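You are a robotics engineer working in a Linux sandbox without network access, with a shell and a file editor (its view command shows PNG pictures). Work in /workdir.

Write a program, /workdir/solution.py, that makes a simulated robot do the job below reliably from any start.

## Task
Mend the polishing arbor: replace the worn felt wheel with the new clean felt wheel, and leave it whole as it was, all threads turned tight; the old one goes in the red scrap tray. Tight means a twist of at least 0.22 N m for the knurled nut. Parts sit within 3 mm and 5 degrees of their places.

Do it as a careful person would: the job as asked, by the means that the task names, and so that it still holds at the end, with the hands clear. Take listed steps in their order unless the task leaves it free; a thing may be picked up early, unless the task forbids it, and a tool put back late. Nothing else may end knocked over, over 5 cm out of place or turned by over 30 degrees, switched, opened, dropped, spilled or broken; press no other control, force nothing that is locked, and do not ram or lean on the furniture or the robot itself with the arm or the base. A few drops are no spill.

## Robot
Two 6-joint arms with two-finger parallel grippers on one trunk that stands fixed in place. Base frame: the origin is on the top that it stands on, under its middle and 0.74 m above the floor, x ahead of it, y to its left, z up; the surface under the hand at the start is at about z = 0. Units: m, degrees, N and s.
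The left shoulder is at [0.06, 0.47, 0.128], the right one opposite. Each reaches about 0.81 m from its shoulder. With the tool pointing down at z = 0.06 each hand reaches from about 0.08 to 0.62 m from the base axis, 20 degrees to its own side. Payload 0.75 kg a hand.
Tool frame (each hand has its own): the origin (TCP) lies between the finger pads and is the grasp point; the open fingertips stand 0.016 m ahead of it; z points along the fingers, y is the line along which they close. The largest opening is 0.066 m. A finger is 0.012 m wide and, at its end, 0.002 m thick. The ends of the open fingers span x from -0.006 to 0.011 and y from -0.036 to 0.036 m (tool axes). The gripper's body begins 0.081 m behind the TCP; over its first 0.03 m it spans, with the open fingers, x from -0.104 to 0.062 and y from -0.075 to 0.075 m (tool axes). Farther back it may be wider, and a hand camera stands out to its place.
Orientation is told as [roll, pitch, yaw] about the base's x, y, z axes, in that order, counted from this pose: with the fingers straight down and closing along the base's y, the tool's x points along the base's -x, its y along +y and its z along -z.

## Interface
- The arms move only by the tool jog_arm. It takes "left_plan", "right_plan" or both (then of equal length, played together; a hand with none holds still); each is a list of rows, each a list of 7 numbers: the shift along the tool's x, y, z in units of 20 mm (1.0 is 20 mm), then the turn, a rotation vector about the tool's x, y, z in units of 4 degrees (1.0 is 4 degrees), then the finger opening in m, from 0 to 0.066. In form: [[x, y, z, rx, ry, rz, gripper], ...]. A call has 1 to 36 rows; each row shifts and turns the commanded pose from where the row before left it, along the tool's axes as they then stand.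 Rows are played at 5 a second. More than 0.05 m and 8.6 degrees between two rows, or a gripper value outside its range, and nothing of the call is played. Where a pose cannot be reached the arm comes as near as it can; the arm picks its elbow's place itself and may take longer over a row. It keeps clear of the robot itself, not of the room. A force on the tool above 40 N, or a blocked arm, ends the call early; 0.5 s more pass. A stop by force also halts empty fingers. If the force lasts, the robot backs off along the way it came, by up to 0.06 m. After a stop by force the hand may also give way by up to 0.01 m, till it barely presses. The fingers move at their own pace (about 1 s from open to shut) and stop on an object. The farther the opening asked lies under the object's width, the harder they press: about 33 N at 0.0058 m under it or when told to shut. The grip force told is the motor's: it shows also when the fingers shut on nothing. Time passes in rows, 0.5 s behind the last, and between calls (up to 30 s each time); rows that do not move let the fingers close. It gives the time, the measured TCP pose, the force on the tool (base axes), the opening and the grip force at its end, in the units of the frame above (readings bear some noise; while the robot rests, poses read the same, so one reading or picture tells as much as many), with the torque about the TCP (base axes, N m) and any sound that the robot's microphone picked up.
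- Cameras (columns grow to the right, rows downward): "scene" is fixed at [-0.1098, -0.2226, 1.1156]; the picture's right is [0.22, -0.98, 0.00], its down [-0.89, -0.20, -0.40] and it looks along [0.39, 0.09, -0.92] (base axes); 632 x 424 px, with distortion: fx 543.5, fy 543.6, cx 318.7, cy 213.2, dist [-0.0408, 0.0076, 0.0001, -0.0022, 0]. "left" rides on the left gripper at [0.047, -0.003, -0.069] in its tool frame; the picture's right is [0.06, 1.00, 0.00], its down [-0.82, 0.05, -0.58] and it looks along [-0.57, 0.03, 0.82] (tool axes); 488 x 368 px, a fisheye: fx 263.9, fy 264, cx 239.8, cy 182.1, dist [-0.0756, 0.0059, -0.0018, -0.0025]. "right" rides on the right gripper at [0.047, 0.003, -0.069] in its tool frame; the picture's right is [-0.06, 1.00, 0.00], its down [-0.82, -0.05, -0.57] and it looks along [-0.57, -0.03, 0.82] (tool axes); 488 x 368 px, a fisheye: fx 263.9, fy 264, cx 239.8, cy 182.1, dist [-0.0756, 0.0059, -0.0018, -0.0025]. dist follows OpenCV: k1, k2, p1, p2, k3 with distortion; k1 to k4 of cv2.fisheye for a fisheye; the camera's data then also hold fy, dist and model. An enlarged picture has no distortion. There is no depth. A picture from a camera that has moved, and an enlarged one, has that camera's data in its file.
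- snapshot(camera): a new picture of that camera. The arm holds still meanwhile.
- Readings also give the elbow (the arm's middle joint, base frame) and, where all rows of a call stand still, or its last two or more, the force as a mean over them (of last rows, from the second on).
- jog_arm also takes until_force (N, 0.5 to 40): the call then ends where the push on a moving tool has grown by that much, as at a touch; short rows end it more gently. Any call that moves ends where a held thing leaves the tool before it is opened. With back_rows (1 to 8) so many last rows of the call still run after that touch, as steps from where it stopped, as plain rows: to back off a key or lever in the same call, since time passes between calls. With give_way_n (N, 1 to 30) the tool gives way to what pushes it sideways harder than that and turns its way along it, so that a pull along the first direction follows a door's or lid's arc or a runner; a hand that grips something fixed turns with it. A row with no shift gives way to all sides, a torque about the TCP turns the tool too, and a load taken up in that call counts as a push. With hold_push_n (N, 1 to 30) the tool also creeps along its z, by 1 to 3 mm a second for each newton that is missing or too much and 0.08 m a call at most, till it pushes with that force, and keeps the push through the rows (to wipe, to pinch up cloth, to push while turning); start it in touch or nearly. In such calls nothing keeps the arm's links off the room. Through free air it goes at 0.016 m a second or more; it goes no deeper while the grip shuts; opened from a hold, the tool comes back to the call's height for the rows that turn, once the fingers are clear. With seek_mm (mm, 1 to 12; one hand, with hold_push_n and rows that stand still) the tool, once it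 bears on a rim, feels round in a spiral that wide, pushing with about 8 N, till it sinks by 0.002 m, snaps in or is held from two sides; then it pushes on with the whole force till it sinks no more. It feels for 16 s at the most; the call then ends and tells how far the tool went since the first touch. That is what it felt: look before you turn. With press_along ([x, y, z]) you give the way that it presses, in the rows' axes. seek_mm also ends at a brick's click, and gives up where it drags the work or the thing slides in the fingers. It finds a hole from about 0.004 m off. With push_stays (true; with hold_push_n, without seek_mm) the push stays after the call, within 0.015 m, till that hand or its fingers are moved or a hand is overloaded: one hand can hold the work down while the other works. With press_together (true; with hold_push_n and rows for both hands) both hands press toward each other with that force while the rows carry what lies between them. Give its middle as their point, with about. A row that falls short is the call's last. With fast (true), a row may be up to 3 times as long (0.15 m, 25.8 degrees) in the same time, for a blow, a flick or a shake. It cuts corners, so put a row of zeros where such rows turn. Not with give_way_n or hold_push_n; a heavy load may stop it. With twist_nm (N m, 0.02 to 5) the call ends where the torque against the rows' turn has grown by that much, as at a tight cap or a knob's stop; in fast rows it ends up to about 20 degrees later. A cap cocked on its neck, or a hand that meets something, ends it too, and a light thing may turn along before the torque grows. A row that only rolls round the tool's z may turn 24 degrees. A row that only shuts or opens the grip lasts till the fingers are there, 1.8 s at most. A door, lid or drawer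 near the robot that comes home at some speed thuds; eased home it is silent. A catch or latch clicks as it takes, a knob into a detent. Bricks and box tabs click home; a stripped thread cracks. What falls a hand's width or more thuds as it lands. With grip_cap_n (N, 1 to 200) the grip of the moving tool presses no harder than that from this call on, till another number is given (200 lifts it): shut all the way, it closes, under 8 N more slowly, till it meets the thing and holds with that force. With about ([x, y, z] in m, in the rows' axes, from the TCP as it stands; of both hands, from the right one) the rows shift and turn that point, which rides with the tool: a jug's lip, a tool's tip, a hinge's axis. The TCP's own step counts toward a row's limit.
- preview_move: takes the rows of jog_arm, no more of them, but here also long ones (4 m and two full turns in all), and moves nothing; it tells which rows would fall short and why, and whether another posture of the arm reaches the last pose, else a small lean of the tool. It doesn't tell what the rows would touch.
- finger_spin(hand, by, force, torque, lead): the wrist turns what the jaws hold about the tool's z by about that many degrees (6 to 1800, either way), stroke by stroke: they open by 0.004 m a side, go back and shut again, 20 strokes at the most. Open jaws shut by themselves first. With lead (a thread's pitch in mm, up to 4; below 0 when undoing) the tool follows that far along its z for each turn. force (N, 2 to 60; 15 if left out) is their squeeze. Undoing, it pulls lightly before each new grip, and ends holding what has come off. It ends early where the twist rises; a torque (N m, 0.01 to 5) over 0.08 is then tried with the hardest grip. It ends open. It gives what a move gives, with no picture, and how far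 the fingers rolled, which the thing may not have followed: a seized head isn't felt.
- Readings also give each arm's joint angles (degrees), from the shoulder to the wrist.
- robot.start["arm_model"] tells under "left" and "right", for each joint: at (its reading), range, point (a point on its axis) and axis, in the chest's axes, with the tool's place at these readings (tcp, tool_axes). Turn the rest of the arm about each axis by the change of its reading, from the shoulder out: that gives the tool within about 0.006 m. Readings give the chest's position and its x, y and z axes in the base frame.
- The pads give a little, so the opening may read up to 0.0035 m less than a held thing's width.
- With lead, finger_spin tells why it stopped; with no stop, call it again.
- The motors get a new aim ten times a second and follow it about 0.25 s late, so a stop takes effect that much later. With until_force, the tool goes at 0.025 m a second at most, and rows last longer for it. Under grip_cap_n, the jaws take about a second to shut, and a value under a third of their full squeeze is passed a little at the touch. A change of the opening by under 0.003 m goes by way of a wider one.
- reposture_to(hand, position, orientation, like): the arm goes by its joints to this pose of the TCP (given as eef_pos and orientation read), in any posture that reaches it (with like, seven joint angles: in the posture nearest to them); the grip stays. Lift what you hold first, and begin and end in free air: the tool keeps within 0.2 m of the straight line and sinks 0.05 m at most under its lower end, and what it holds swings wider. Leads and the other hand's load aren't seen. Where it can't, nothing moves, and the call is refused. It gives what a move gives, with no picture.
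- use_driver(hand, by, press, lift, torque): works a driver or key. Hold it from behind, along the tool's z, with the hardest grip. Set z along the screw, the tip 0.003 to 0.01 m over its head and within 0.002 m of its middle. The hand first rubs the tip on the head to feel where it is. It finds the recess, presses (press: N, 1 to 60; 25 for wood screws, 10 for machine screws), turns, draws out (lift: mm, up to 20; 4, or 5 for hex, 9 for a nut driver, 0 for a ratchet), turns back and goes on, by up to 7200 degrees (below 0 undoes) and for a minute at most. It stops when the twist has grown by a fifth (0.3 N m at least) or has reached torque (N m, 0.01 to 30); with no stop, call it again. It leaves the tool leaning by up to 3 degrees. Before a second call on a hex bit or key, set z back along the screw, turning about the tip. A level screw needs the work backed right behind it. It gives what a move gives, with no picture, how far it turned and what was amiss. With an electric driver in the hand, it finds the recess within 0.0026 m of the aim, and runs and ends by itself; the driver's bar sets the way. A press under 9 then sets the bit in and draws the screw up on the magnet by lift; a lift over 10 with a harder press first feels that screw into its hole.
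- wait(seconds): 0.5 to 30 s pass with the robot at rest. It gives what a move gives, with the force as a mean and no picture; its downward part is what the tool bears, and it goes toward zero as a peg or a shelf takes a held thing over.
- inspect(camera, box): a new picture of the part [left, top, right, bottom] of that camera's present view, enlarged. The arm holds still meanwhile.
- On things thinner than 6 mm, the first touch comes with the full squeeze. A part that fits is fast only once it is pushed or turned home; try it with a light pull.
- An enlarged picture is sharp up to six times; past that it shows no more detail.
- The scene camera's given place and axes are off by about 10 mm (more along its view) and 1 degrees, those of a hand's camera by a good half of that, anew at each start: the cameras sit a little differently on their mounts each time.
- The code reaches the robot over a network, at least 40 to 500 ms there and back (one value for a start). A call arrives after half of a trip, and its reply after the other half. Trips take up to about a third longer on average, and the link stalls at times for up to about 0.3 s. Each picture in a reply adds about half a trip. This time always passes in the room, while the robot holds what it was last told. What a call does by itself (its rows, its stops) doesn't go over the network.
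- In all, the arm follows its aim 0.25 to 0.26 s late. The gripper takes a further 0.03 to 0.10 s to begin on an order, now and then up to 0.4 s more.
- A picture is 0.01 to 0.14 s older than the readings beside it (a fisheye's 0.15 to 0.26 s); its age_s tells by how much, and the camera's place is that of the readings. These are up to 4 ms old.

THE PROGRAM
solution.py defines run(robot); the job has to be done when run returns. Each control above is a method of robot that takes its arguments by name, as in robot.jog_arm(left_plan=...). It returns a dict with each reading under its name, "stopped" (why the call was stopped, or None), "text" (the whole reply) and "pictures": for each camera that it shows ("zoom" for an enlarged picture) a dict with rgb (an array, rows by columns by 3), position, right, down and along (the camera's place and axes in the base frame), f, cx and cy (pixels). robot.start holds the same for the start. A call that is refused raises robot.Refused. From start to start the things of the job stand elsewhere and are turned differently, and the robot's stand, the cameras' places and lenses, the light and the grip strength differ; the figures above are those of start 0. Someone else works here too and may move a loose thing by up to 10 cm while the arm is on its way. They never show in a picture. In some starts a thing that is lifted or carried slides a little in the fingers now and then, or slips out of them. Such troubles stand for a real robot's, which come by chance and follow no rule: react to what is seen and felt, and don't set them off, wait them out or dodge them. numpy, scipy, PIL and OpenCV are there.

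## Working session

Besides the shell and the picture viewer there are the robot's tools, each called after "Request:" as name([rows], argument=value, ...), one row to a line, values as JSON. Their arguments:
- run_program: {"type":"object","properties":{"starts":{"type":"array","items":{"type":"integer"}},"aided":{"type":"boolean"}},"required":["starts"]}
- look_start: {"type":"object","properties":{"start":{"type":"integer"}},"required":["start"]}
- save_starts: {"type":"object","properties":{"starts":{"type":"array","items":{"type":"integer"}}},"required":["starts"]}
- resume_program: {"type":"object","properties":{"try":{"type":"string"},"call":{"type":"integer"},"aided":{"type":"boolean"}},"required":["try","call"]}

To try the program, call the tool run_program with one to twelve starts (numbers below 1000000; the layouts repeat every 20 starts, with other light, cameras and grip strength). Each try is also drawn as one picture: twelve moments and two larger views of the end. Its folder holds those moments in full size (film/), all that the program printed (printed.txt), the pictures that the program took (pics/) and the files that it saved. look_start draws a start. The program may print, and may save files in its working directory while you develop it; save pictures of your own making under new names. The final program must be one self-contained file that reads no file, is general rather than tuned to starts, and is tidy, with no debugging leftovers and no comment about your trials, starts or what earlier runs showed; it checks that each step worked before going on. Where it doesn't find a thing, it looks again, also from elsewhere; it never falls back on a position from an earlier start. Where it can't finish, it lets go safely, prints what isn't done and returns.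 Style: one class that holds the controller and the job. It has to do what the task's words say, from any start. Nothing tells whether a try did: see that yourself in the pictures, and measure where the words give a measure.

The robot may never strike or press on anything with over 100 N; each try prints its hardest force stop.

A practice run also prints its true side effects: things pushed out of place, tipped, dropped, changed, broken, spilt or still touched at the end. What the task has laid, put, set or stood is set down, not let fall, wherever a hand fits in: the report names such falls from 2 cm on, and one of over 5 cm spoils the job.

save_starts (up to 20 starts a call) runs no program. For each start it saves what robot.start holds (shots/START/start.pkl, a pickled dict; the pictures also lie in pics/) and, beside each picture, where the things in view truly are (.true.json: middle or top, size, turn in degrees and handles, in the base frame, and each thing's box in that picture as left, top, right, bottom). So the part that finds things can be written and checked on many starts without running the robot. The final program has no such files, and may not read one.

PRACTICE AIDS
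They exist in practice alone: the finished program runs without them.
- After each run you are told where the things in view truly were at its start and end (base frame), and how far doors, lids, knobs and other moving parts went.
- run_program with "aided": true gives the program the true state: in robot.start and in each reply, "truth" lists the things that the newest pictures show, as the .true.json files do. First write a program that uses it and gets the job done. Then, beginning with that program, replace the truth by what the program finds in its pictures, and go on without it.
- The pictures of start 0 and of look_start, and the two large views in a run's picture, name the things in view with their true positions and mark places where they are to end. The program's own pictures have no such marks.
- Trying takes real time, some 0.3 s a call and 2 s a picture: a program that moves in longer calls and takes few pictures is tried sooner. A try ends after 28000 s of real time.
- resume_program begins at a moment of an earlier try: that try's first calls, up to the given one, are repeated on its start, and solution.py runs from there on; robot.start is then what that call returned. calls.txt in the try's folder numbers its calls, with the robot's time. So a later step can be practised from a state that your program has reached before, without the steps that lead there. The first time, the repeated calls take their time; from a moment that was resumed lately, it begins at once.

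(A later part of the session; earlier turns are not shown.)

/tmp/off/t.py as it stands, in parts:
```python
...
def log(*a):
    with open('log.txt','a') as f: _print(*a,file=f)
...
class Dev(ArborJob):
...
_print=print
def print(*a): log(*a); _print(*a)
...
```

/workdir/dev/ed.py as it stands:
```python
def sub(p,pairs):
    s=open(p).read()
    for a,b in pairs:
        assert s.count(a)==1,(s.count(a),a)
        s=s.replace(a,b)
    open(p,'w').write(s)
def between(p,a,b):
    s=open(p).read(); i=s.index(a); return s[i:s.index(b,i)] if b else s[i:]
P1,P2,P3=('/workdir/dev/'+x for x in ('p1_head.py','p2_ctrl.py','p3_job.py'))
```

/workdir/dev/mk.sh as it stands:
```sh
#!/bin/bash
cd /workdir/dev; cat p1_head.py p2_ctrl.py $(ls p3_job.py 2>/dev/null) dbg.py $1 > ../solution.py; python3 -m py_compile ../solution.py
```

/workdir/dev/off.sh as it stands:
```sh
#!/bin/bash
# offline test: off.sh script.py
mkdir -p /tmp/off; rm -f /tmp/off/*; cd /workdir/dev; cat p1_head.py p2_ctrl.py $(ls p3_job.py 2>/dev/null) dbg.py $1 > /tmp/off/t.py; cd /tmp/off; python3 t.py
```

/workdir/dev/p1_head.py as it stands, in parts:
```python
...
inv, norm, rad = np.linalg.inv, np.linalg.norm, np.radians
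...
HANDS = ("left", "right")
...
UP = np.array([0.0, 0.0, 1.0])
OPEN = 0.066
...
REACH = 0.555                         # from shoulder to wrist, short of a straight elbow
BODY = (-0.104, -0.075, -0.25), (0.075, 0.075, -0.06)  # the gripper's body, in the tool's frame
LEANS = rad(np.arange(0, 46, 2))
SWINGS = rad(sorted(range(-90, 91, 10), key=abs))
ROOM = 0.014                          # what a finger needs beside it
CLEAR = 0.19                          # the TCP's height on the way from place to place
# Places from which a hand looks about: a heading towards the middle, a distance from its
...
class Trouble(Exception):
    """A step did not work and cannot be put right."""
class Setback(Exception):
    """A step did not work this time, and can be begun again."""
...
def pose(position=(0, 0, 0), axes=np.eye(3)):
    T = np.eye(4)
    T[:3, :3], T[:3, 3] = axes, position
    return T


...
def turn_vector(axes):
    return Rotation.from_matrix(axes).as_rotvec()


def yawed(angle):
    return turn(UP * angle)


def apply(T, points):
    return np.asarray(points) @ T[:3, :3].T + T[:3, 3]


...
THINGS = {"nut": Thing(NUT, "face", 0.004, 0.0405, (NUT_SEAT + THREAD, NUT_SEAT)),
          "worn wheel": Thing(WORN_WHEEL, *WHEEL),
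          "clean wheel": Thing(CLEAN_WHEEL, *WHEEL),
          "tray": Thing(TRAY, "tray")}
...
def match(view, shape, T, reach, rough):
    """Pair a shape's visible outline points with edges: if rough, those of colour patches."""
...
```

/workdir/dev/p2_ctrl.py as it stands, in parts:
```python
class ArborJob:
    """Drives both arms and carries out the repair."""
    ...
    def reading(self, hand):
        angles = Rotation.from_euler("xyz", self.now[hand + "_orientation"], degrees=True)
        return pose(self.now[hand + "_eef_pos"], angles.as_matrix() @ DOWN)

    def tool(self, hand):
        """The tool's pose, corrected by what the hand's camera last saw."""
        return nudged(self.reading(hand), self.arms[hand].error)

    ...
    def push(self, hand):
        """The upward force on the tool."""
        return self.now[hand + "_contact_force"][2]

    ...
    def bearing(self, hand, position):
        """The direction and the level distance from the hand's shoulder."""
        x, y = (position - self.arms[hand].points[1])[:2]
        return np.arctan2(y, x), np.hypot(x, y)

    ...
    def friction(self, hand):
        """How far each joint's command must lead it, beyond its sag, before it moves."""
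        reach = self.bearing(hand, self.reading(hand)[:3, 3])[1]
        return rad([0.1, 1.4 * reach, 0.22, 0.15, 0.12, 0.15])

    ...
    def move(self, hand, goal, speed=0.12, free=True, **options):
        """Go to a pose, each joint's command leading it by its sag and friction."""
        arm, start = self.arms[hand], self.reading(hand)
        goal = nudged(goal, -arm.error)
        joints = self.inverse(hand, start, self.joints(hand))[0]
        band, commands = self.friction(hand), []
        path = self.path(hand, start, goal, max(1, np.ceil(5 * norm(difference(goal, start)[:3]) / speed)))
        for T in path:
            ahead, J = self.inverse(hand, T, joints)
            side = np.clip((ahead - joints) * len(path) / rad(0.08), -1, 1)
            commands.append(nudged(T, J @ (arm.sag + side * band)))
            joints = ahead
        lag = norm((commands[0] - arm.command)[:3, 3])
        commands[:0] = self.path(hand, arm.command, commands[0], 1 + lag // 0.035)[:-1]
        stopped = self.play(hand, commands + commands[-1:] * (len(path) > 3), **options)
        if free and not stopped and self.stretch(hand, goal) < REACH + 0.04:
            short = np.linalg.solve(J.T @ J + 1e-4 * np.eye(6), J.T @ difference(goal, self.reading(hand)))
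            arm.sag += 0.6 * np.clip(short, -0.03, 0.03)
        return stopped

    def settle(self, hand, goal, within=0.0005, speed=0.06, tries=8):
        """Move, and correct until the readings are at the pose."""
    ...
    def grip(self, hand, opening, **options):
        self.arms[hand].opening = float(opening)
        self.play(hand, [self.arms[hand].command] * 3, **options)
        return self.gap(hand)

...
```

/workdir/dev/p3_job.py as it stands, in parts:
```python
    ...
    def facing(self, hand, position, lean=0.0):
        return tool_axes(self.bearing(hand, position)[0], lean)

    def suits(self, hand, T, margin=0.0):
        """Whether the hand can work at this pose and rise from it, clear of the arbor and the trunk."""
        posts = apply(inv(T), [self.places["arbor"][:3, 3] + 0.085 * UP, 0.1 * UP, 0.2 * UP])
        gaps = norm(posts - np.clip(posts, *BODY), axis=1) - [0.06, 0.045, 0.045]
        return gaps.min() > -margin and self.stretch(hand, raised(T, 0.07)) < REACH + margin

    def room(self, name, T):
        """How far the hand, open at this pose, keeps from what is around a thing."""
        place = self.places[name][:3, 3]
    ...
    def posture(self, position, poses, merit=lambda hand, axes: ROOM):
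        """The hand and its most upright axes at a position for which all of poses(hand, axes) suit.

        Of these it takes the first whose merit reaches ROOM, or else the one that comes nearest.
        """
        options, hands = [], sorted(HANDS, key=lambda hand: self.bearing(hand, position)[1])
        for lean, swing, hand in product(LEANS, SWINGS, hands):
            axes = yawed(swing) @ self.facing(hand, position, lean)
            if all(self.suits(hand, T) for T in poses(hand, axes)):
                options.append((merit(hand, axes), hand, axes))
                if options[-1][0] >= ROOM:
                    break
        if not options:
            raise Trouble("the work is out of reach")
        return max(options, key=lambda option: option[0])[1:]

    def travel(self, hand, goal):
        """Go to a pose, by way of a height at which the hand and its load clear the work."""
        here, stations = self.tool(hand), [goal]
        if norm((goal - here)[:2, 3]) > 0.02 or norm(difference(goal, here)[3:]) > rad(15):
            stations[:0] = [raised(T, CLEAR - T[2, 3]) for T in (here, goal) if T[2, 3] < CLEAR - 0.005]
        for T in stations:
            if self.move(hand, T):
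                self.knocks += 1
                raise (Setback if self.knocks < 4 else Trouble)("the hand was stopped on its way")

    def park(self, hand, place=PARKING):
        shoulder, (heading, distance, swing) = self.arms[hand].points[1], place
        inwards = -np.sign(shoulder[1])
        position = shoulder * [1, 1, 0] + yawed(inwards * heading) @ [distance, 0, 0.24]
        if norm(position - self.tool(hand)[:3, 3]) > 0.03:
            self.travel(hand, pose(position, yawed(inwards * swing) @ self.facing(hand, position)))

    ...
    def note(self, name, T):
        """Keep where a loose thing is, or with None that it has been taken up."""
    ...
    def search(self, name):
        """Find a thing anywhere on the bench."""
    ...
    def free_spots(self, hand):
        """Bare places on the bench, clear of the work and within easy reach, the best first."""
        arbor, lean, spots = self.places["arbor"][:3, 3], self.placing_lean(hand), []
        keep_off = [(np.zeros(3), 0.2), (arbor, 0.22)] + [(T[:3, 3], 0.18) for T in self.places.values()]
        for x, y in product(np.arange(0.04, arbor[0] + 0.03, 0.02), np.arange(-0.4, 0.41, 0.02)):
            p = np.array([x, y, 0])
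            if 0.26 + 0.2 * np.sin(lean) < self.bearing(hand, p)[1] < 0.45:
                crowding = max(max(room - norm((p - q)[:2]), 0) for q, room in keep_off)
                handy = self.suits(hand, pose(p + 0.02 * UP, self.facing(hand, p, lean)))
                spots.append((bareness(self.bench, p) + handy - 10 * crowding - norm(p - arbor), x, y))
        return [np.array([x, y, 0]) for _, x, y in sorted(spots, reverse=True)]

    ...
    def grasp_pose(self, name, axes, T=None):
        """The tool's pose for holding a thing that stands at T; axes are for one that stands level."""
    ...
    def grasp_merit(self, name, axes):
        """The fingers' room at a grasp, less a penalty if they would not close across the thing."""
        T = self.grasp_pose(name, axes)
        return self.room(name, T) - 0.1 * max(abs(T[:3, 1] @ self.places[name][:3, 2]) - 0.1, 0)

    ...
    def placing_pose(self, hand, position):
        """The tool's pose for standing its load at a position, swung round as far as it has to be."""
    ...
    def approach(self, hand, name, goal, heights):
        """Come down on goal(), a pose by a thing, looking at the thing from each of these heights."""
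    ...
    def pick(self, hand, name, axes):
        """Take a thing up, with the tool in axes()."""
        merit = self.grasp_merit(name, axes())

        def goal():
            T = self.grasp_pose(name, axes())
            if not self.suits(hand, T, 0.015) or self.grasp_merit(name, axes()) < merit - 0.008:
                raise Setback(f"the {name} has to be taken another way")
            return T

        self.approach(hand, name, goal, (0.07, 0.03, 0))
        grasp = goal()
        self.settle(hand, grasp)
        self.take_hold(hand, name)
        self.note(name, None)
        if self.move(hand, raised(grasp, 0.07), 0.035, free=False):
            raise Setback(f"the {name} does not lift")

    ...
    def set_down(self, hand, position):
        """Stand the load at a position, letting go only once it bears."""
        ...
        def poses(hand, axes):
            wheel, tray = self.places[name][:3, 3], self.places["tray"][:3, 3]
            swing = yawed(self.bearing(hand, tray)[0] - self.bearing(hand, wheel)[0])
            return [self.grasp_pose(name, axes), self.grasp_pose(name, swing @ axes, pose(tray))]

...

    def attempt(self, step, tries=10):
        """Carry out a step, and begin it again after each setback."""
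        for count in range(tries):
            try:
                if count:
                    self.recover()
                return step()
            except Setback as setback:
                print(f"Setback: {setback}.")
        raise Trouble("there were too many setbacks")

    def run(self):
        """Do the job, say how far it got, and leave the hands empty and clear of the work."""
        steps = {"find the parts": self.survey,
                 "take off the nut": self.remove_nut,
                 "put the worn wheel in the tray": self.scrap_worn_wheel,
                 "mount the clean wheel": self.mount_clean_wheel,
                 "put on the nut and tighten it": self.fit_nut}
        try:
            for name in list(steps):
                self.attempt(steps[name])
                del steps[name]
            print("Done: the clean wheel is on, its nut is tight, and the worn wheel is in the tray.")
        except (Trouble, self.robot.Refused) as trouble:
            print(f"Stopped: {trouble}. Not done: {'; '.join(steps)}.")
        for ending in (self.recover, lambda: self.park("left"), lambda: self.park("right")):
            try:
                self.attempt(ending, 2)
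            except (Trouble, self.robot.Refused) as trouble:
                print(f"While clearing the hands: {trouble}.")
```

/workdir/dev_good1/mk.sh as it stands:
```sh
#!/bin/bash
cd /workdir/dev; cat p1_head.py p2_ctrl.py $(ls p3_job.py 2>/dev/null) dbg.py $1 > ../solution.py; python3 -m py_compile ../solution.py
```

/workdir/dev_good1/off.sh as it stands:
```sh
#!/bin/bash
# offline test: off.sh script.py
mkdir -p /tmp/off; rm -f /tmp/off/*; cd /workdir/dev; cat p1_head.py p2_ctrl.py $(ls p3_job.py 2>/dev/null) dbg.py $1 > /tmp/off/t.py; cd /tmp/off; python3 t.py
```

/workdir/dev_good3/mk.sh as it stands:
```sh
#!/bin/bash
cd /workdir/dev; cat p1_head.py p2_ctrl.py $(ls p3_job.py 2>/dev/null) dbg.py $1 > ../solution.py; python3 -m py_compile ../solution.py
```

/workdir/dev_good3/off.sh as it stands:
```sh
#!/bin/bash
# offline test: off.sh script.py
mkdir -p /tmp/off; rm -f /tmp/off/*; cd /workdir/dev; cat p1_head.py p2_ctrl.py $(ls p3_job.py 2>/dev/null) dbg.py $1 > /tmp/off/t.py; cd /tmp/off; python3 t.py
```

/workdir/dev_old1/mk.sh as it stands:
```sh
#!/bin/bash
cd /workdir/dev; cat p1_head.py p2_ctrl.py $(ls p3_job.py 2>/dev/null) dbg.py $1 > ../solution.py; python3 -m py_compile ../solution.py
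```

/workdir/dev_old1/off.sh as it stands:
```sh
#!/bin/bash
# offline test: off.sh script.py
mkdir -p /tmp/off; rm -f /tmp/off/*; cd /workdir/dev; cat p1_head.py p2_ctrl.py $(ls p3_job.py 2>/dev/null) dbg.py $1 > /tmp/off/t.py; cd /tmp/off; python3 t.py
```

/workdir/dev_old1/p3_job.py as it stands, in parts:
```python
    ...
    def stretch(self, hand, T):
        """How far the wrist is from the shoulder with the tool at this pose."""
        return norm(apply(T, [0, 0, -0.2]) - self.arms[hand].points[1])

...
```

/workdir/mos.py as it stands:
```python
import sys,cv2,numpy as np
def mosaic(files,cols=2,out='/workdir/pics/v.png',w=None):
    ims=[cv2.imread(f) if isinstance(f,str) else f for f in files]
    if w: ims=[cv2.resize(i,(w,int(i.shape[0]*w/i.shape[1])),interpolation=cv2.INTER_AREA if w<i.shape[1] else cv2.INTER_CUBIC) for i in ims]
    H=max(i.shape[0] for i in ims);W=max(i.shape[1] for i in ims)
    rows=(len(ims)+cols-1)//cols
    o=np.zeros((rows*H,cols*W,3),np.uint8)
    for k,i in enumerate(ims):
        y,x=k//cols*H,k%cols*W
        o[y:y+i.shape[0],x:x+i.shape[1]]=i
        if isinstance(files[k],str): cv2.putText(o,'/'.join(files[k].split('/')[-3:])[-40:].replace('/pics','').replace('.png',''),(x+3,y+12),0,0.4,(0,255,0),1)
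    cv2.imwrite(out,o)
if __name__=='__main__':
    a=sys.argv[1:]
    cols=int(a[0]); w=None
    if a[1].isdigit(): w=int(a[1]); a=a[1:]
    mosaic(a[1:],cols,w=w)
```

```bash
cd /workdir; ls runs/050_start342/state_* runs/050_start355/state_* runs/050_start345/state_*; F() { grep -v "CREEP\|== saved\|fit v" runs/050_start$1/log.txt | sed -e "s/.*'centre': \(\[[^]]*\]\).*'tilt': \([0-9]*\).*/   T \1 \2/; s/jog_ar //; s/ M -\?[0-9.]*//; s/head pan, tilt: [^]]*]//; s/out of reach, approached as far as the arm can//"; }; F 342 | grep -A1 "NOTE tray" | cut -c1-150; F 342 | grep -B12 "^#314" | cut -c1-150;  F 342 | grep -A22 "^#332" | cut -c1-150; python3 mos.py 3 450 runs/050_start342/v{317,320,323}_*.png
```

```text
runs/050_start342/state_fit_nut.pkl
runs/050_start342/state_mount_clean_wheel.pkl
runs/050_start342/state_recover261.pkl
runs/050_start342/state_recover264.pkl
runs/050_start342/state_recover301.pkl
runs/050_start342/state_recover329.pkl
runs/050_start342/state_recover566.pkl
runs/050_start342/state_recover99.pkl
runs/050_start342/state_remove_nut.pkl
runs/050_start342/state_scrap_worn_wheel.pkl
runs/050_start342/state_survey.pkl
runs/050_start345/state_mount_clean_wheel.pkl
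runs/050_start345/state_recover105.pkl
runs/050_start345/state_recover163.pkl
runs/050_start345/state_recover311.pkl
runs/050_start345/state_recover359.pkl
runs/050_start345/state_recover360.pkl
runs/050_start345/state_recover361.pkl
runs/050_start345/state_recover385.pkl
runs/050_start345/state_remove_nut.pkl
runs/050_start345/state_scrap_worn_wheel.pkl
runs/050_start345/state_survey.pkl
runs/050_start355/state_recover106.pkl
runs/050_start355/state_recover95.pkl
runs/050_start355/state_survey.pkl
NOTE tray [ 291.6 -277.3    0. ] tilt 0.0 yaw 86.4  
   T [0.31, -0.26, 0.015] 0
--
NOTE tray [ 308.9 -258.6   -0.7] tilt 0.7 yaw 86.1  
   T [0.31, -0.26, 0.015] 0
#293 411s r 10  [304.5 -30.5 191. ] [2.8, -0.3, 58.7] F [-9.0, -12.9, -7.0] g 0.0408 33.0 
#297 416s r 7  [305.6 -31.  182.3] [-1.9, -1.3, -155.8] F [1.3, 2.0, -3.6] g 0.0408 32.8 
#299 424s r 29  [303.4 -31.7 188.3] [-22.1, 6.0, 58.0] F [-7.0, -16.9, -6.3] g 0.0408 32.9 
INJECT nut at [  1.   0. 190.] tilt 25
#300 425s r 3  [304.7 -32.2 188.9] [-22.6, 5.8, 57.7] F [-4.7, -13.6, -5.6] g 0.0558 0.0 
#301 427s r 3  [304.7 -31.8 188.7] [-22.5, 5.7, 57.7] F [0.7, 2.6, 2.0] g 0.0 25.0 
Setback: dropped on purpose.
RECOVER
#303 430s r 3  [305.2 -31.9 191.1] [-22.6, 5.6, 57.8] F [-3.7, -12.2, -4.6] g 0.0654 0.3 
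#304 431s r 5  [305.6 -31.9 233.7] [-22.8, 5.4, 57.8] F [-5.8, -14.6, -6.1] g 0.0654 0.0 
NOTE nut [ 374.3 -146.7   -9.6] tilt 1.0 yaw 3.6  
   T [0.368, -0.147, 0.009] 180
#314 449s r 11  [ 370.7 -147.9  193.9] [2.3, -20.4, 22.7] F [6.5, 8.4, 1.8] g 0.0654 0.1 
#332 472s r 5  [ 365.8 -178.8   22.8] [2.1, -12.7, 15.1] F [0.3, 1.3, -5.7] g 0.0661 0.1 
NOTE nut [ 372.6 -163.1   -2.2] tilt 0.5 yaw -16.0  UPTURNED
   T [0.373, -0.162, 0.009] 180
#338 481s r 8  [ 367.4 -190.6  166.3] [1.0, -9.4, 11.9] F [0.9, -0.2, -5.1] g 0.0661 0.0 
#339 482s r 5  [ 371.5 -170.   179. ] [2.3, -13.8, 30.0] F [1.9, 0.7, -4.1] g 0.0661 0.1 
#340 484s r 5  [ 373.  -165.4   89.6] [2.2, -15.5, 31.3] F [1.6, 1.0, 3.4] g 0.0661 0.1 
NOTE nut [ 375.1 -168.6   -1.8] tilt 0.2 yaw 0.7  UPTURNED
   T [0.373, -0.162, 0.009] 180
#345 489s r 2  [ 374.3 -169.6   49.1] [2.4, -15.5, 31.3] F [1.3, 2.0, 4.4] g 0.0661 0.1 
NOTE nut [ 375.  -169.9   -1.5] tilt 0.4 yaw 2.3  UPTURNED
   T [0.373, -0.162, 0.009] 180
#348 493s r 2  [ 373.  -171.6   19.9] [2.5, -15.5, 31.3] F [0.5, 0.7, 4.0] g 0.0661 0.0 
NOTE nut [ 375.4 -170.6   -0.6] tilt 0.7 yaw 1.1  UPTURNED
   T [0.373, -0.162, 0.009] 180
#357 502s r 3  [ 373.1 -172.9   21. ] [2.5, -15.8, 31.6] F [-1.3, -0.8, 1.0] g 0.0409 32.9 
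#358 505s r 12  [ 371.7 -174.3   86.7] [2.6, -15.5, 31.6] F [0.5, 0.8, -7.4] g 0.0409 32.4 
#359 507s r 6  [ 368.8 -174.6  186.2] [2.7, -14.8, 32.0] F [0.2, 0.7, -7.9] g 0.0409 33.0 
#360 510s r 12  [ 120.  -163.8  191. ] [1.1, -17.6, 76.4] F [2.3, 7.2, -0.8] g 0.0409 32.4 
#361 512s r 6  [ 121.3 -162.    92.5] [1.7, -17.3, 76.2] F [-0.9, 0.6, 3.4] g 0.0409 32.6 
HOLD True nut mm  -0.0   0.1   0.1 deg  -0.6  -0.0  -1.9 pos [ 3.7 -0.1 21.8]
#365 516s r 3  [ 121.4 -161.4   37.3] [1.6, -16.7, 76.0] F [0.9, 0.9, 3.4] g 0.0409 32.8 
LOWER nut 12.6/4(-0.9,-0.2) 9.1/3(-0.8,0.2) 6.3/4(0.5,-0.6) 3.0/4(1.2,-0.5) 0.8/2(1.2,-0.8) -1.3/7(-0.4,-1.2) -1.3/18(-1.5,-1.3)
NOTE nut [ 121.7 -158.4   -1.2] tilt 0.8 yaw 47.4  UPTURNED
```

View /workdir/pics/v.png

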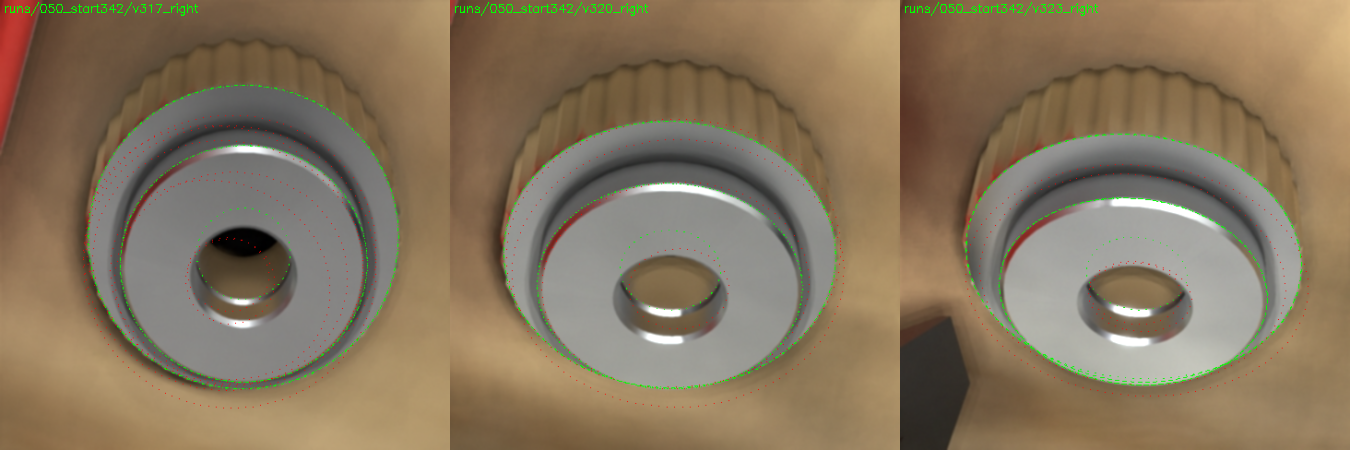

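```bash
cd /workdir/dev; cat > t60.py <<'EOF'
class R: start={}; Refused=Exception
def table(s,name):
    for hand in HANDS:
        print(hand)
        for lean in rad([0,10,20,28,36,44]):
            row=[]
            for sw in range(-90,91,10):
                ax=yawed(rad(sw))@s.facing(hand,s.places[name][:3,3],lean); T=s.grasp_pose(name,ax)
                row.append('%3.0f'%(1e3*s.grasp_merit(name,ax)) if s.suits(hand,T) else '  .')
            print('%2.0f'%np.degrees(lean),*row)
s=Dev(R,'/workdir/runs/050_start342/state_recover301.pkl'); s.note('nut',pose([.374,-.147,-.005])); print(s.places['tray'][:3,3]); table(s,'nut')
s.note('nut',pose([.368,-.147,-.002]));table(s,'nut')
s=Dev(R,'/workdir/runs/050_start355/state_recover106.pkl'); print(s.places['nut'][:3,3]); table(s,'nut')
EOF
./off.sh t60.py
```

```text
[ 0.3089 -0.2586 -0.0007]
left
 0   .   .   .   .   .   .   .   .   .   .   .   .   .   .   .   .   .   .   .
10   .   .   .   .   .   .   .   .   .   .   .   .   .   .   .   .   .   .   .
20   .   .   .   .   .   .   .   .   .   .   .   .   .   .   .   .   .   .   .
28   .   .   .   .   .   .   .   .   .   .   .   .   .   .   .   .   .   .   .
36   .   .   .   .   .   .   .   .   .   .   .   .   .   .   .   .   .   .   .
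44   .   .   .   .   .   .   .   .   .   .   .   .   .   .   .   .   .   .   .
right
 0   .   .   .   .   .   .   . -39 -41   .   .   .   .   .   .   .   .   .   .
10   .   .   .   .   .   .   . -11 -14   .   .   .   .   .   .   .   .   .   .
20   .   .   .   .   .   .   .   1  -2   .   .   .   .   .   . -14 -12  -8  -4
28   .   .   .   .   .   .   .   2  -2   .   .   .   . -16 -15 -14 -11  -7  -2
36   .   .   .   .   .   .   .   2  -2  -7 -10 -13 -15 -15 -14 -13 -10  -6  -1
44   .   .   .   .   .   .   .   3  -2  -7 -10 -13 -14 -15 -14 -12  -9  -5  -0
left
 0   .   .   .   .   .   .   .   .   .   .   .   .   .   .   .   .   .   .   .
10   .   .   .   .   .   .   .   .   .   .   .   .   .   .   .   .   .   .   .
20   .   .   .   .   .   .   .   .   .   .   .   .   .   .   .   .   .   .   .
28   .   .   .   .   .   .   .   .   .   .   .   .   .   .   .   .   .   .   .
36   .   .   .   .   .   .   .   .   .   .   .   .   .   .   .   .   .   .   .
44   .   .   .   .   .   .   .   .   .   .   .   .   .   .   .   .   .   .   .
right
 0   .   .   .   .   .   .   .   .   .   .   .   .   .   .   .   .   .   .   .
10   .   .   .   .   .   .   .   .   .   .   .   .   .   .   .   .   .   .   .
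20   .   .   .   .   .   .   .   .   .   .   .   .   .   .   .  -8  -5  -1   .
28   .   .   .   .   .   .   .   .   .   .   .   .   .  -9  -9  -7  -4  -0   3
36   .   .   .   .   .   .   .   .   4  -0  -4  -7  -8  -9  -8  -6  -3   1   3
44   .   .   .   .   .   .   .   .   4  -0  -4  -6  -8  -8  -7  -5  -2   2   4
[ 0.0946 -0.0696 -0.0133]
left
 0   .   .   .   .   .   .   .   .   .   .   .   .   .   .   .   .   .   .   .
10   .   .   .   .   .   .   .   .   .   .   .   .   .   .   .   .   .   .   .
20   .   .   .   .   .   .   .   .   .   .   .   .   .   .   .   .   .   .   .
28   .   .   .   .   .   .   .   .   .   .   .   .   .   .   .   .   .   .   .
36   .   .   .   .   .   .   .   .   .   .   .   .   .   .   .   .   .   .   .
44   .   .   .   .   .   .   .   .   .   .   .   .   .   .   .   .   .   .   .
right
 0   .   .   .   .   .   .   .   .   .   .   .   .   .   .   .   .   .   .   .
10   .   .   .   .   .   .   .   .   .   .   .   .   .   .   .   .   .   .   .
20   .   .   .   .   .   .   .   .   .   .   .   .   .   .   .   .   .   .   .
28   .   .   .   .   .   .   .   .   .   .   .   .   .   .   .   .   .   .   .
36   .   .   .   .   .   .   .   .   .   .   .   .   .   .   .   .   .   .   .
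44   .   .   .   .   .   .   .   .   .   .   .   .   .   .   .   .   .   .   .
```

```bash
cd /workdir/dev; cat > e22.py <<'EOF'
import re
def run(robot):
    s=ArborJob(robot); out=[]
    hand='left'; here=s.reading(hand); sh=s.arms[hand].points[1]*[1,1,0]
    _print(np.degrees(s.arms[hand].limits).round().tolist())
    def rows(Ts):
        r=[];c=here
        for T in Ts:
            st=inv(c)@T; r.append([*map(float,st[:3,3]/0.02),*map(float,turn_vector(st[:3,:3])/rad(4)),0.066]); c=T
        return r
    u=np.array([np.cos(rad(-40)),np.sin(rad(-40)),0])
    for d,lean in product((0.26,0.3,0.35,0.4,0.5),(24,30,36,44)):
      o=[]
      for swing in (0,10,20,30,50,70,90):
        ax=yawed(rad(swing))@s.facing(hand,sh+u*0.12,rad(lean))
        Ts=[pose(sh+u*d+UP*0.2,s.facing(hand,sh+u*0.25))]+[pose(sh+u*d+UP*z,ax) for z in np.arange(0.19,0.005,-0.02)]
        t=robot.preview_move(left_plan=rows(Ts))['text']
        m=re.search(r'\(row (\d+): ([^;]*); short by ([\d.]+) m',t)
        o.append('%3.0f%s'%(1e3*Ts[int(m[1])-1][2,3],m[2][-4:]) if m else '   ok  ')
      _print(d,lean,*o)
EOF
./mk.sh e22.py; cd ..; python3 - <<'EOF'
import glob,re,numpy as np
F=[]
for f in glob.glob('runs/04[89]_start*/log.txt')+glob.glob('runs/050_start*/log.txt'):
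    for l in open(f):
        m=re.match(r'#(\d+) \d+s jog_ar (.) (\d+) (\{.*\})? *\[(.*?)\] \[(.*?)\] F \[(.*?)\] M \S+ g (\S+) (\S+)',l)
        if m and not m[4] and int(m[3])>1:
            F.append((float(m[7].split(',')[2]),f[5:17],m[1],m[3],m[5],m[8]))
F.sort(reverse=True); v=np.array([f[0] for f in F]); print(len(v),np.percentile(v,[50,90,99,99.5]))
print('open hands:'); [print(f) for f in [f for f in F if float(f[5])>.06][:22]]
print('high:'); [print(f) for f in [f for f in F if float(f[4].split()[2])>160][:6]]
EOF
```

```text
4708 [-0.2     3.6     5.493   6.9465]
open hands:
(35.7, '050_start342', '327', '2', ' 368.1 -142.7   30.3', '0.0644')
(30.1, '050_start342', '326', '2', ' 367.7 -142.2   30.6', '0.0645')
(25.9, '050_start342', '325', '2', ' 368.2 -141.2   31. ', '0.0648')
(23.2, '050_start342', '324', '2', ' 368.2 -140.2   31.1', '0.0653')
(19.2, '050_start342', '331', '3', ' 371.  -154.3   18.8', '0.0653')
(15.9, '050_start342', '321', '2', ' 368.2 -140.8   32.6', '0.0653')
(5.2, '050_start347', '279', '2', ' 86.3 160.3  50.3', '0.0657')
(4.9, '050_start340', '118', '2', '307.1 125.6 151.8', '0.0659')
(4.9, '048_start302', '236', '2', ' 140.5 -178.3   49.2', '0.0662')
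(4.8, '050_start358', '2', '16', ' 308.9 -407.9  239.7', '0.0661')
(4.8, '050_start350', '108', '9', '196.3 -80.8 193.9', '0.0659')
(4.8, '050_start341', '347', '2', '186.4 175.5  48.3', '0.066')
(4.8, '049_start327', '1', '6', '311.5 406.  240.8', '0.0662')
(4.8, '048_start305', '122', '2', '202.8 -28.7 155. ', '0.066')
(4.7, '050_start358', '382', '6', '159.   57.2  93.2', '0.0659')
(4.7, '050_start358', '286', '7', '-22.7 207.6  62.9', '0.066')
(4.7, '050_start351', '314', '2', '160.8 283.3  51.6', '0.0658')
(4.7, '050_start351', '206', '2', '186.9 287.1  81.6', '0.0662')
(4.7, '049_start330', '2', '11', ' 311.5 -407.3  241.2', '0.0661')
(4.7, '049_start330', '1', '14', '311.3 404.8 240.5', '0.0656')
(4.7, '048_start318', '2', '15', ' 311.  -407.9  240.6', '0.0661')
(4.7, '048_start317', '230', '6', '100.4 134.8  89.8', '0.0658')
high:
(4.8, '050_start358', '2', '16', ' 308.9 -407.9  239.7', '0.0661')
(4.8, '050_start350', '108', '9', '196.3 -80.8 193.9', '0.0659')
(4.8, '049_start327', '1', '6', '311.5 406.  240.8', '0.0662')
(4.7, '049_start330', '2', '11', ' 311.5 -407.3  241.2', '0.0661')
(4.7, '049_start330', '1', '14', '311.3 404.8 240.5', '0.0656')
(4.7, '048_start318', '2', '15', ' 311.  -407.9  240.6', '0.0661')
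```

Request:
run_program(starts=[0], aided=true)

```text
start 0: the program ran to its end; ended at 22 s after 140 calls; force stops 0; side effects: none; picture: runs/051_start0/film.png
truly, at the start (base frame, m): clean felt wheel middle [0.128, 0.16, 0.022], turned -9.0 degrees; knurled nut middle [0.305, 0.12, 0.126], turned -90.0 degrees; worn felt wheel middle [0.305, 0.12, 0.095], turned -90.0 degrees; felt scrap top [0.31, -0.11, 0.004], turned -93.0 degrees; leaflet middle [0.537, 0.221, 0.133], turned -86.0 degrees
truly, at the end (base frame, m): clean felt wheel middle [0.128, 0.16, 0.022], turned -9.0 degrees; knurled nut middle [0.305, 0.12, 0.126], turned -90.0 degrees; worn felt wheel middle [0.305, 0.12, 0.095], turned -90.0 degrees; felt scrap top [0.31, -0.11, 0.004], turned -93.0 degrees; leaflet middle [0.537, 0.221, 0.133], turned -86.0 degrees
[[-175.0, 175.0], [-104.0, 70.0], [2.0, 178.0], [-175.0, 175.0], [-105.0, 126.0], [-175.0, 175.0]]
0.26 24    ok      ok      ok      ok      ok      ok      ok  
0.26 30    ok      ok      ok      ok      ok      ok      ok  
0.26 36    ok      ok      ok      ok      ok      ok      ok  
0.26 44    ok      ok      ok      ok      ok      ok      ok  
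0.3 24    ok      ok      ok      ok      ok      ok      ok  
0.3 30    ok      ok      ok      ok      ok      ok      ok  
0.3 36    ok      ok      ok      ok      ok      ok      ok  
0.3 44    ok      ok      ok      ok      ok      ok      ok  
0.35 24    ok      ok      ok      ok      ok      ok      ok  
0.35 30    ok      ok      ok      ok      ok      ok      ok  
0.35 36    ok      ok      ok      ok      ok      ok      ok  
0.35 44    ok      ok      ok      ok      ok      ok      ok  
0.4 24    ok      ok      ok      ok      ok      ok      ok  
0.4 30    ok      ok      ok      ok      ok      ok      ok  
0.4 36    ok      ok      ok      ok      ok      ok      ok  
0.4 44    ok      ok      ok      ok      ok      ok      ok  
0.5 24    ok      ok      ok      ok      ok      ok      ok  
0.5 30    ok      ok      ok      ok      ok      ok      ok  
0.5 36    ok      ok      ok      ok      ok      ok      ok  
0.5 44    ok      ok      ok      ok      ok      ok      ok
```

```bash
cd /workdir/dev; python3 - <<'EOF'
from ed import *
sub(P2,[
('''        """Go to a pose, each joint's command leading it by its sag and friction."""
''','''        """Go to a pose, each joint's command leading it by its sag and friction.

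        Returns why it stopped early, if it did.  A free move is one that should touch nothing.
        """
'''),
('''        if free and not stopped and self.stretch(hand, goal) < REACH + 0.04:
''','''        if free and self.push(hand) > TOUCH:
            return "touch"
        if free and not stopped and self.stretch(hand, goal) < REACH + 0.04:
'''),
])
sub(P1,[('''CLEAR = 0.19 ''','''TOUCH = 12                            # N, more than the joints' friction shows as a push
CLEAR = 0.19 ''')])
sub(P3,[
('''        """Whether the hand can work at this pose and rise from it, clear of the arbor and the trunk."""
        posts = apply(inv(T), [self.places["arbor"][:3, 3] + 0.085 * UP, 0.1 * UP, 0.2 * UP])
        gaps = norm(posts - np.clip(posts, *BODY), axis=1) - [0.06, 0.045, 0.045]
''','''        """Whether the hand can work at this pose and rise from it, clear of the arbor and the trunk."""
        ahead, aside, _ = T[:3, 2] @ yawed(self.bearing(hand, T[:3, 3])[0])
        if ahead > 0.51 and abs(aside) < 0.15:  # the tool would be in line with the forearm
            return False
        posts = apply(inv(T), [self.places["arbor"][:3, 3] + 0.085 * UP, 0.1 * UP, 0.2 * UP])
        gaps = norm(posts - np.clip(posts, *BODY), axis=1) - [0.06, 0.04, 0.04]
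'''),
(between(P3,'''        options, hands = [], sorted(HANDS''','''    def travel'''),
'''        options, hands = [], sorted(HANDS, key=lambda hand: self.bearing(hand, position)[1])
        for margin in (0, 0.012):
            for lean, swing, hand in product(LEANS, SWINGS, hands):
                axes = yawed(swing) @ self.facing(hand, position, lean)
                if all(self.suits(hand, T, margin) for T in poses(hand, axes)):
                    options.append((merit(hand, axes), hand, axes))
                    if options[-1][0] >= ROOM:
                        break
            if options:
                return max(options, key=lambda option: option[0])[1:]
        raise Trouble("the work is out of reach")

'''),
('''            if 0.26 + 0.2 * np.sin(lean) < self.bearing(hand, p)[1] < 0.45:
                crowding = max(max(room - norm((p - q)[:2]), 0) for q, room in keep_off)
                handy = self.suits(hand, pose(p + 0.02 * UP, self.facing(hand, p, lean)))
''','''            if 0.26 + 0.08 * np.sin(lean) < self.bearing(hand, p)[1] < 0.45:
                crowding = max(max(room - norm((p - q)[:2]), 0) for q, room in keep_off)
                handy = (self.suits(hand, pose(p + 0.02 * UP, self.facing(hand, p)))
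                         and self.suits(hand, self.placing_pose(hand, p), 0.01))
'''),
('''        self.approach(hand, name, goal, (0.07, 0.03, 0))
        grasp = goal()
        self.settle(hand, grasp)
''','''        opening = OPEN if merit > 0.6 * ROOM else THINGS[name].width + 0.014
        if opening != self.arms[hand].opening:
            self.grip(hand, opening)
        self.approach(hand, name, goal, (0.07, 0.03, 0))
        grasp = goal()
        if self.settle(hand, grasp):
            raise Setback(f"the fingers do not get round the {name}")
'''),
('''    def attempt(self, step, tries=10):
''','''    def withdraw(self, hand):
        """Take a hand away from the work, and set down there whatever it still holds."""
        self.park(hand)
        if self.arms[hand].held is not None:
            self.set_down(hand, self.tool(hand)[:3, 3] * [1, 1, 0])
            self.park(hand)

    def attempt(self, step, tries=10):
'''),
('''lambda: self.park("left"), lambda: self.park("right"))''','''lambda: self.withdraw("left"), lambda: self.withdraw("right"))'''),
])
EOF
./off.sh t60.py | tail -15; cd ..; grep -v "CREEP\|== saved\|fit v" runs/050_start356/log.txt | sed -e "s/.*'centre': \(\[[^]]*\]\).*'tilt': \([0-9]*\).*/   T \1 \2/; s/jog_ar //; s/ M -\?[0-9.]*//" | grep -B1 "not sit square" | cut -c1-150; grep -n "OPEN\|opening" dev/p3_job.py
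```

```text
[ 0.0946 -0.0696 -0.0133]
left
 0   .   .   .   .   .   .   .   .   .   .   .   .   .   .   .   .   .   .   .
10   .   .   .   .   .   .   .   .   .   .   .   .   .   .   .   .   .   .   .
20   .   .   .   .   .   .   .   .   .   .   .   .   .   .   .   .   .   .   .
28   .   .   .   .   .   .   .   .   .   .   .   .   .   .   .   .   .   .   .
36   .   .   .   .   .   .   .   .   .   .   .   .   .   .   .   .   .   .   .
44   .   .   .   .   .   .   .   .   .   .   .   .   .   .   .   .   .   .   .
right
 0   .   .   .   .   .   .   .   .   .   .   .   .   .   .   .   .   .   .   .
10   .   .   .   .   .   .   .   .   .   .   .   .   .   .   .   .   .   .   .
20   .   .   .   .   .   .   .   .   .   .   .   .   .   .   .   .   .   .   .
28   .   .   .   .   .   .   .   .   .   .   .   .   .   .   .   .   .   .   .
36   .   .   .   .   .   .   .   .   .   .   .   .   .   .   .   .   .   .   .
44   .   .   .   .   .   .  14   .   .   .   .   .   .   .   .   .   .   .   .
HOLD True nut mm   0.2  -1.3   1.4 deg   0.1   3.2  -0.1 pos [ 0.8 -0.  20.9]
Setback: the nut does not sit square in the fingers.
--
HOLD True nut mm   0.5  -0.4   3.1 deg   0.1   3.2  -0.0 pos [ 1.7 -0.  22.9]
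Setback: the nut does not sit square in the fingers.
--
HOLD True nut mm   0.8  -0.4   4.1 deg   0.2   4.9  -1.2 pos [ 1.8 -0.1 23.9]
Setback: the nut does not sit square in the fingers.
312:        opening = OPEN if merit > 0.6 * ROOM else THINGS[name].width + 0.014
313:        if opening != self.arms[hand].opening:
314:            self.grip(hand, opening)
350:        self.grip(hand, OPEN)
```

```bash
cd /workdir/dev; python3 - <<'EOF'
from ed import *
sub(P3,[('''        opening = OPEN if merit > 0.6 * ROOM else THINGS[name].width + 0.014
        if opening != self.arms[hand].opening:
            self.grip(hand, opening)
''','''        self.grip(hand, OPEN if merit > 0.6 * ROOM else THINGS[name].width + 0.014)
''')])
EOF
./mk.sh e15.py
```

```text
(no output)
```

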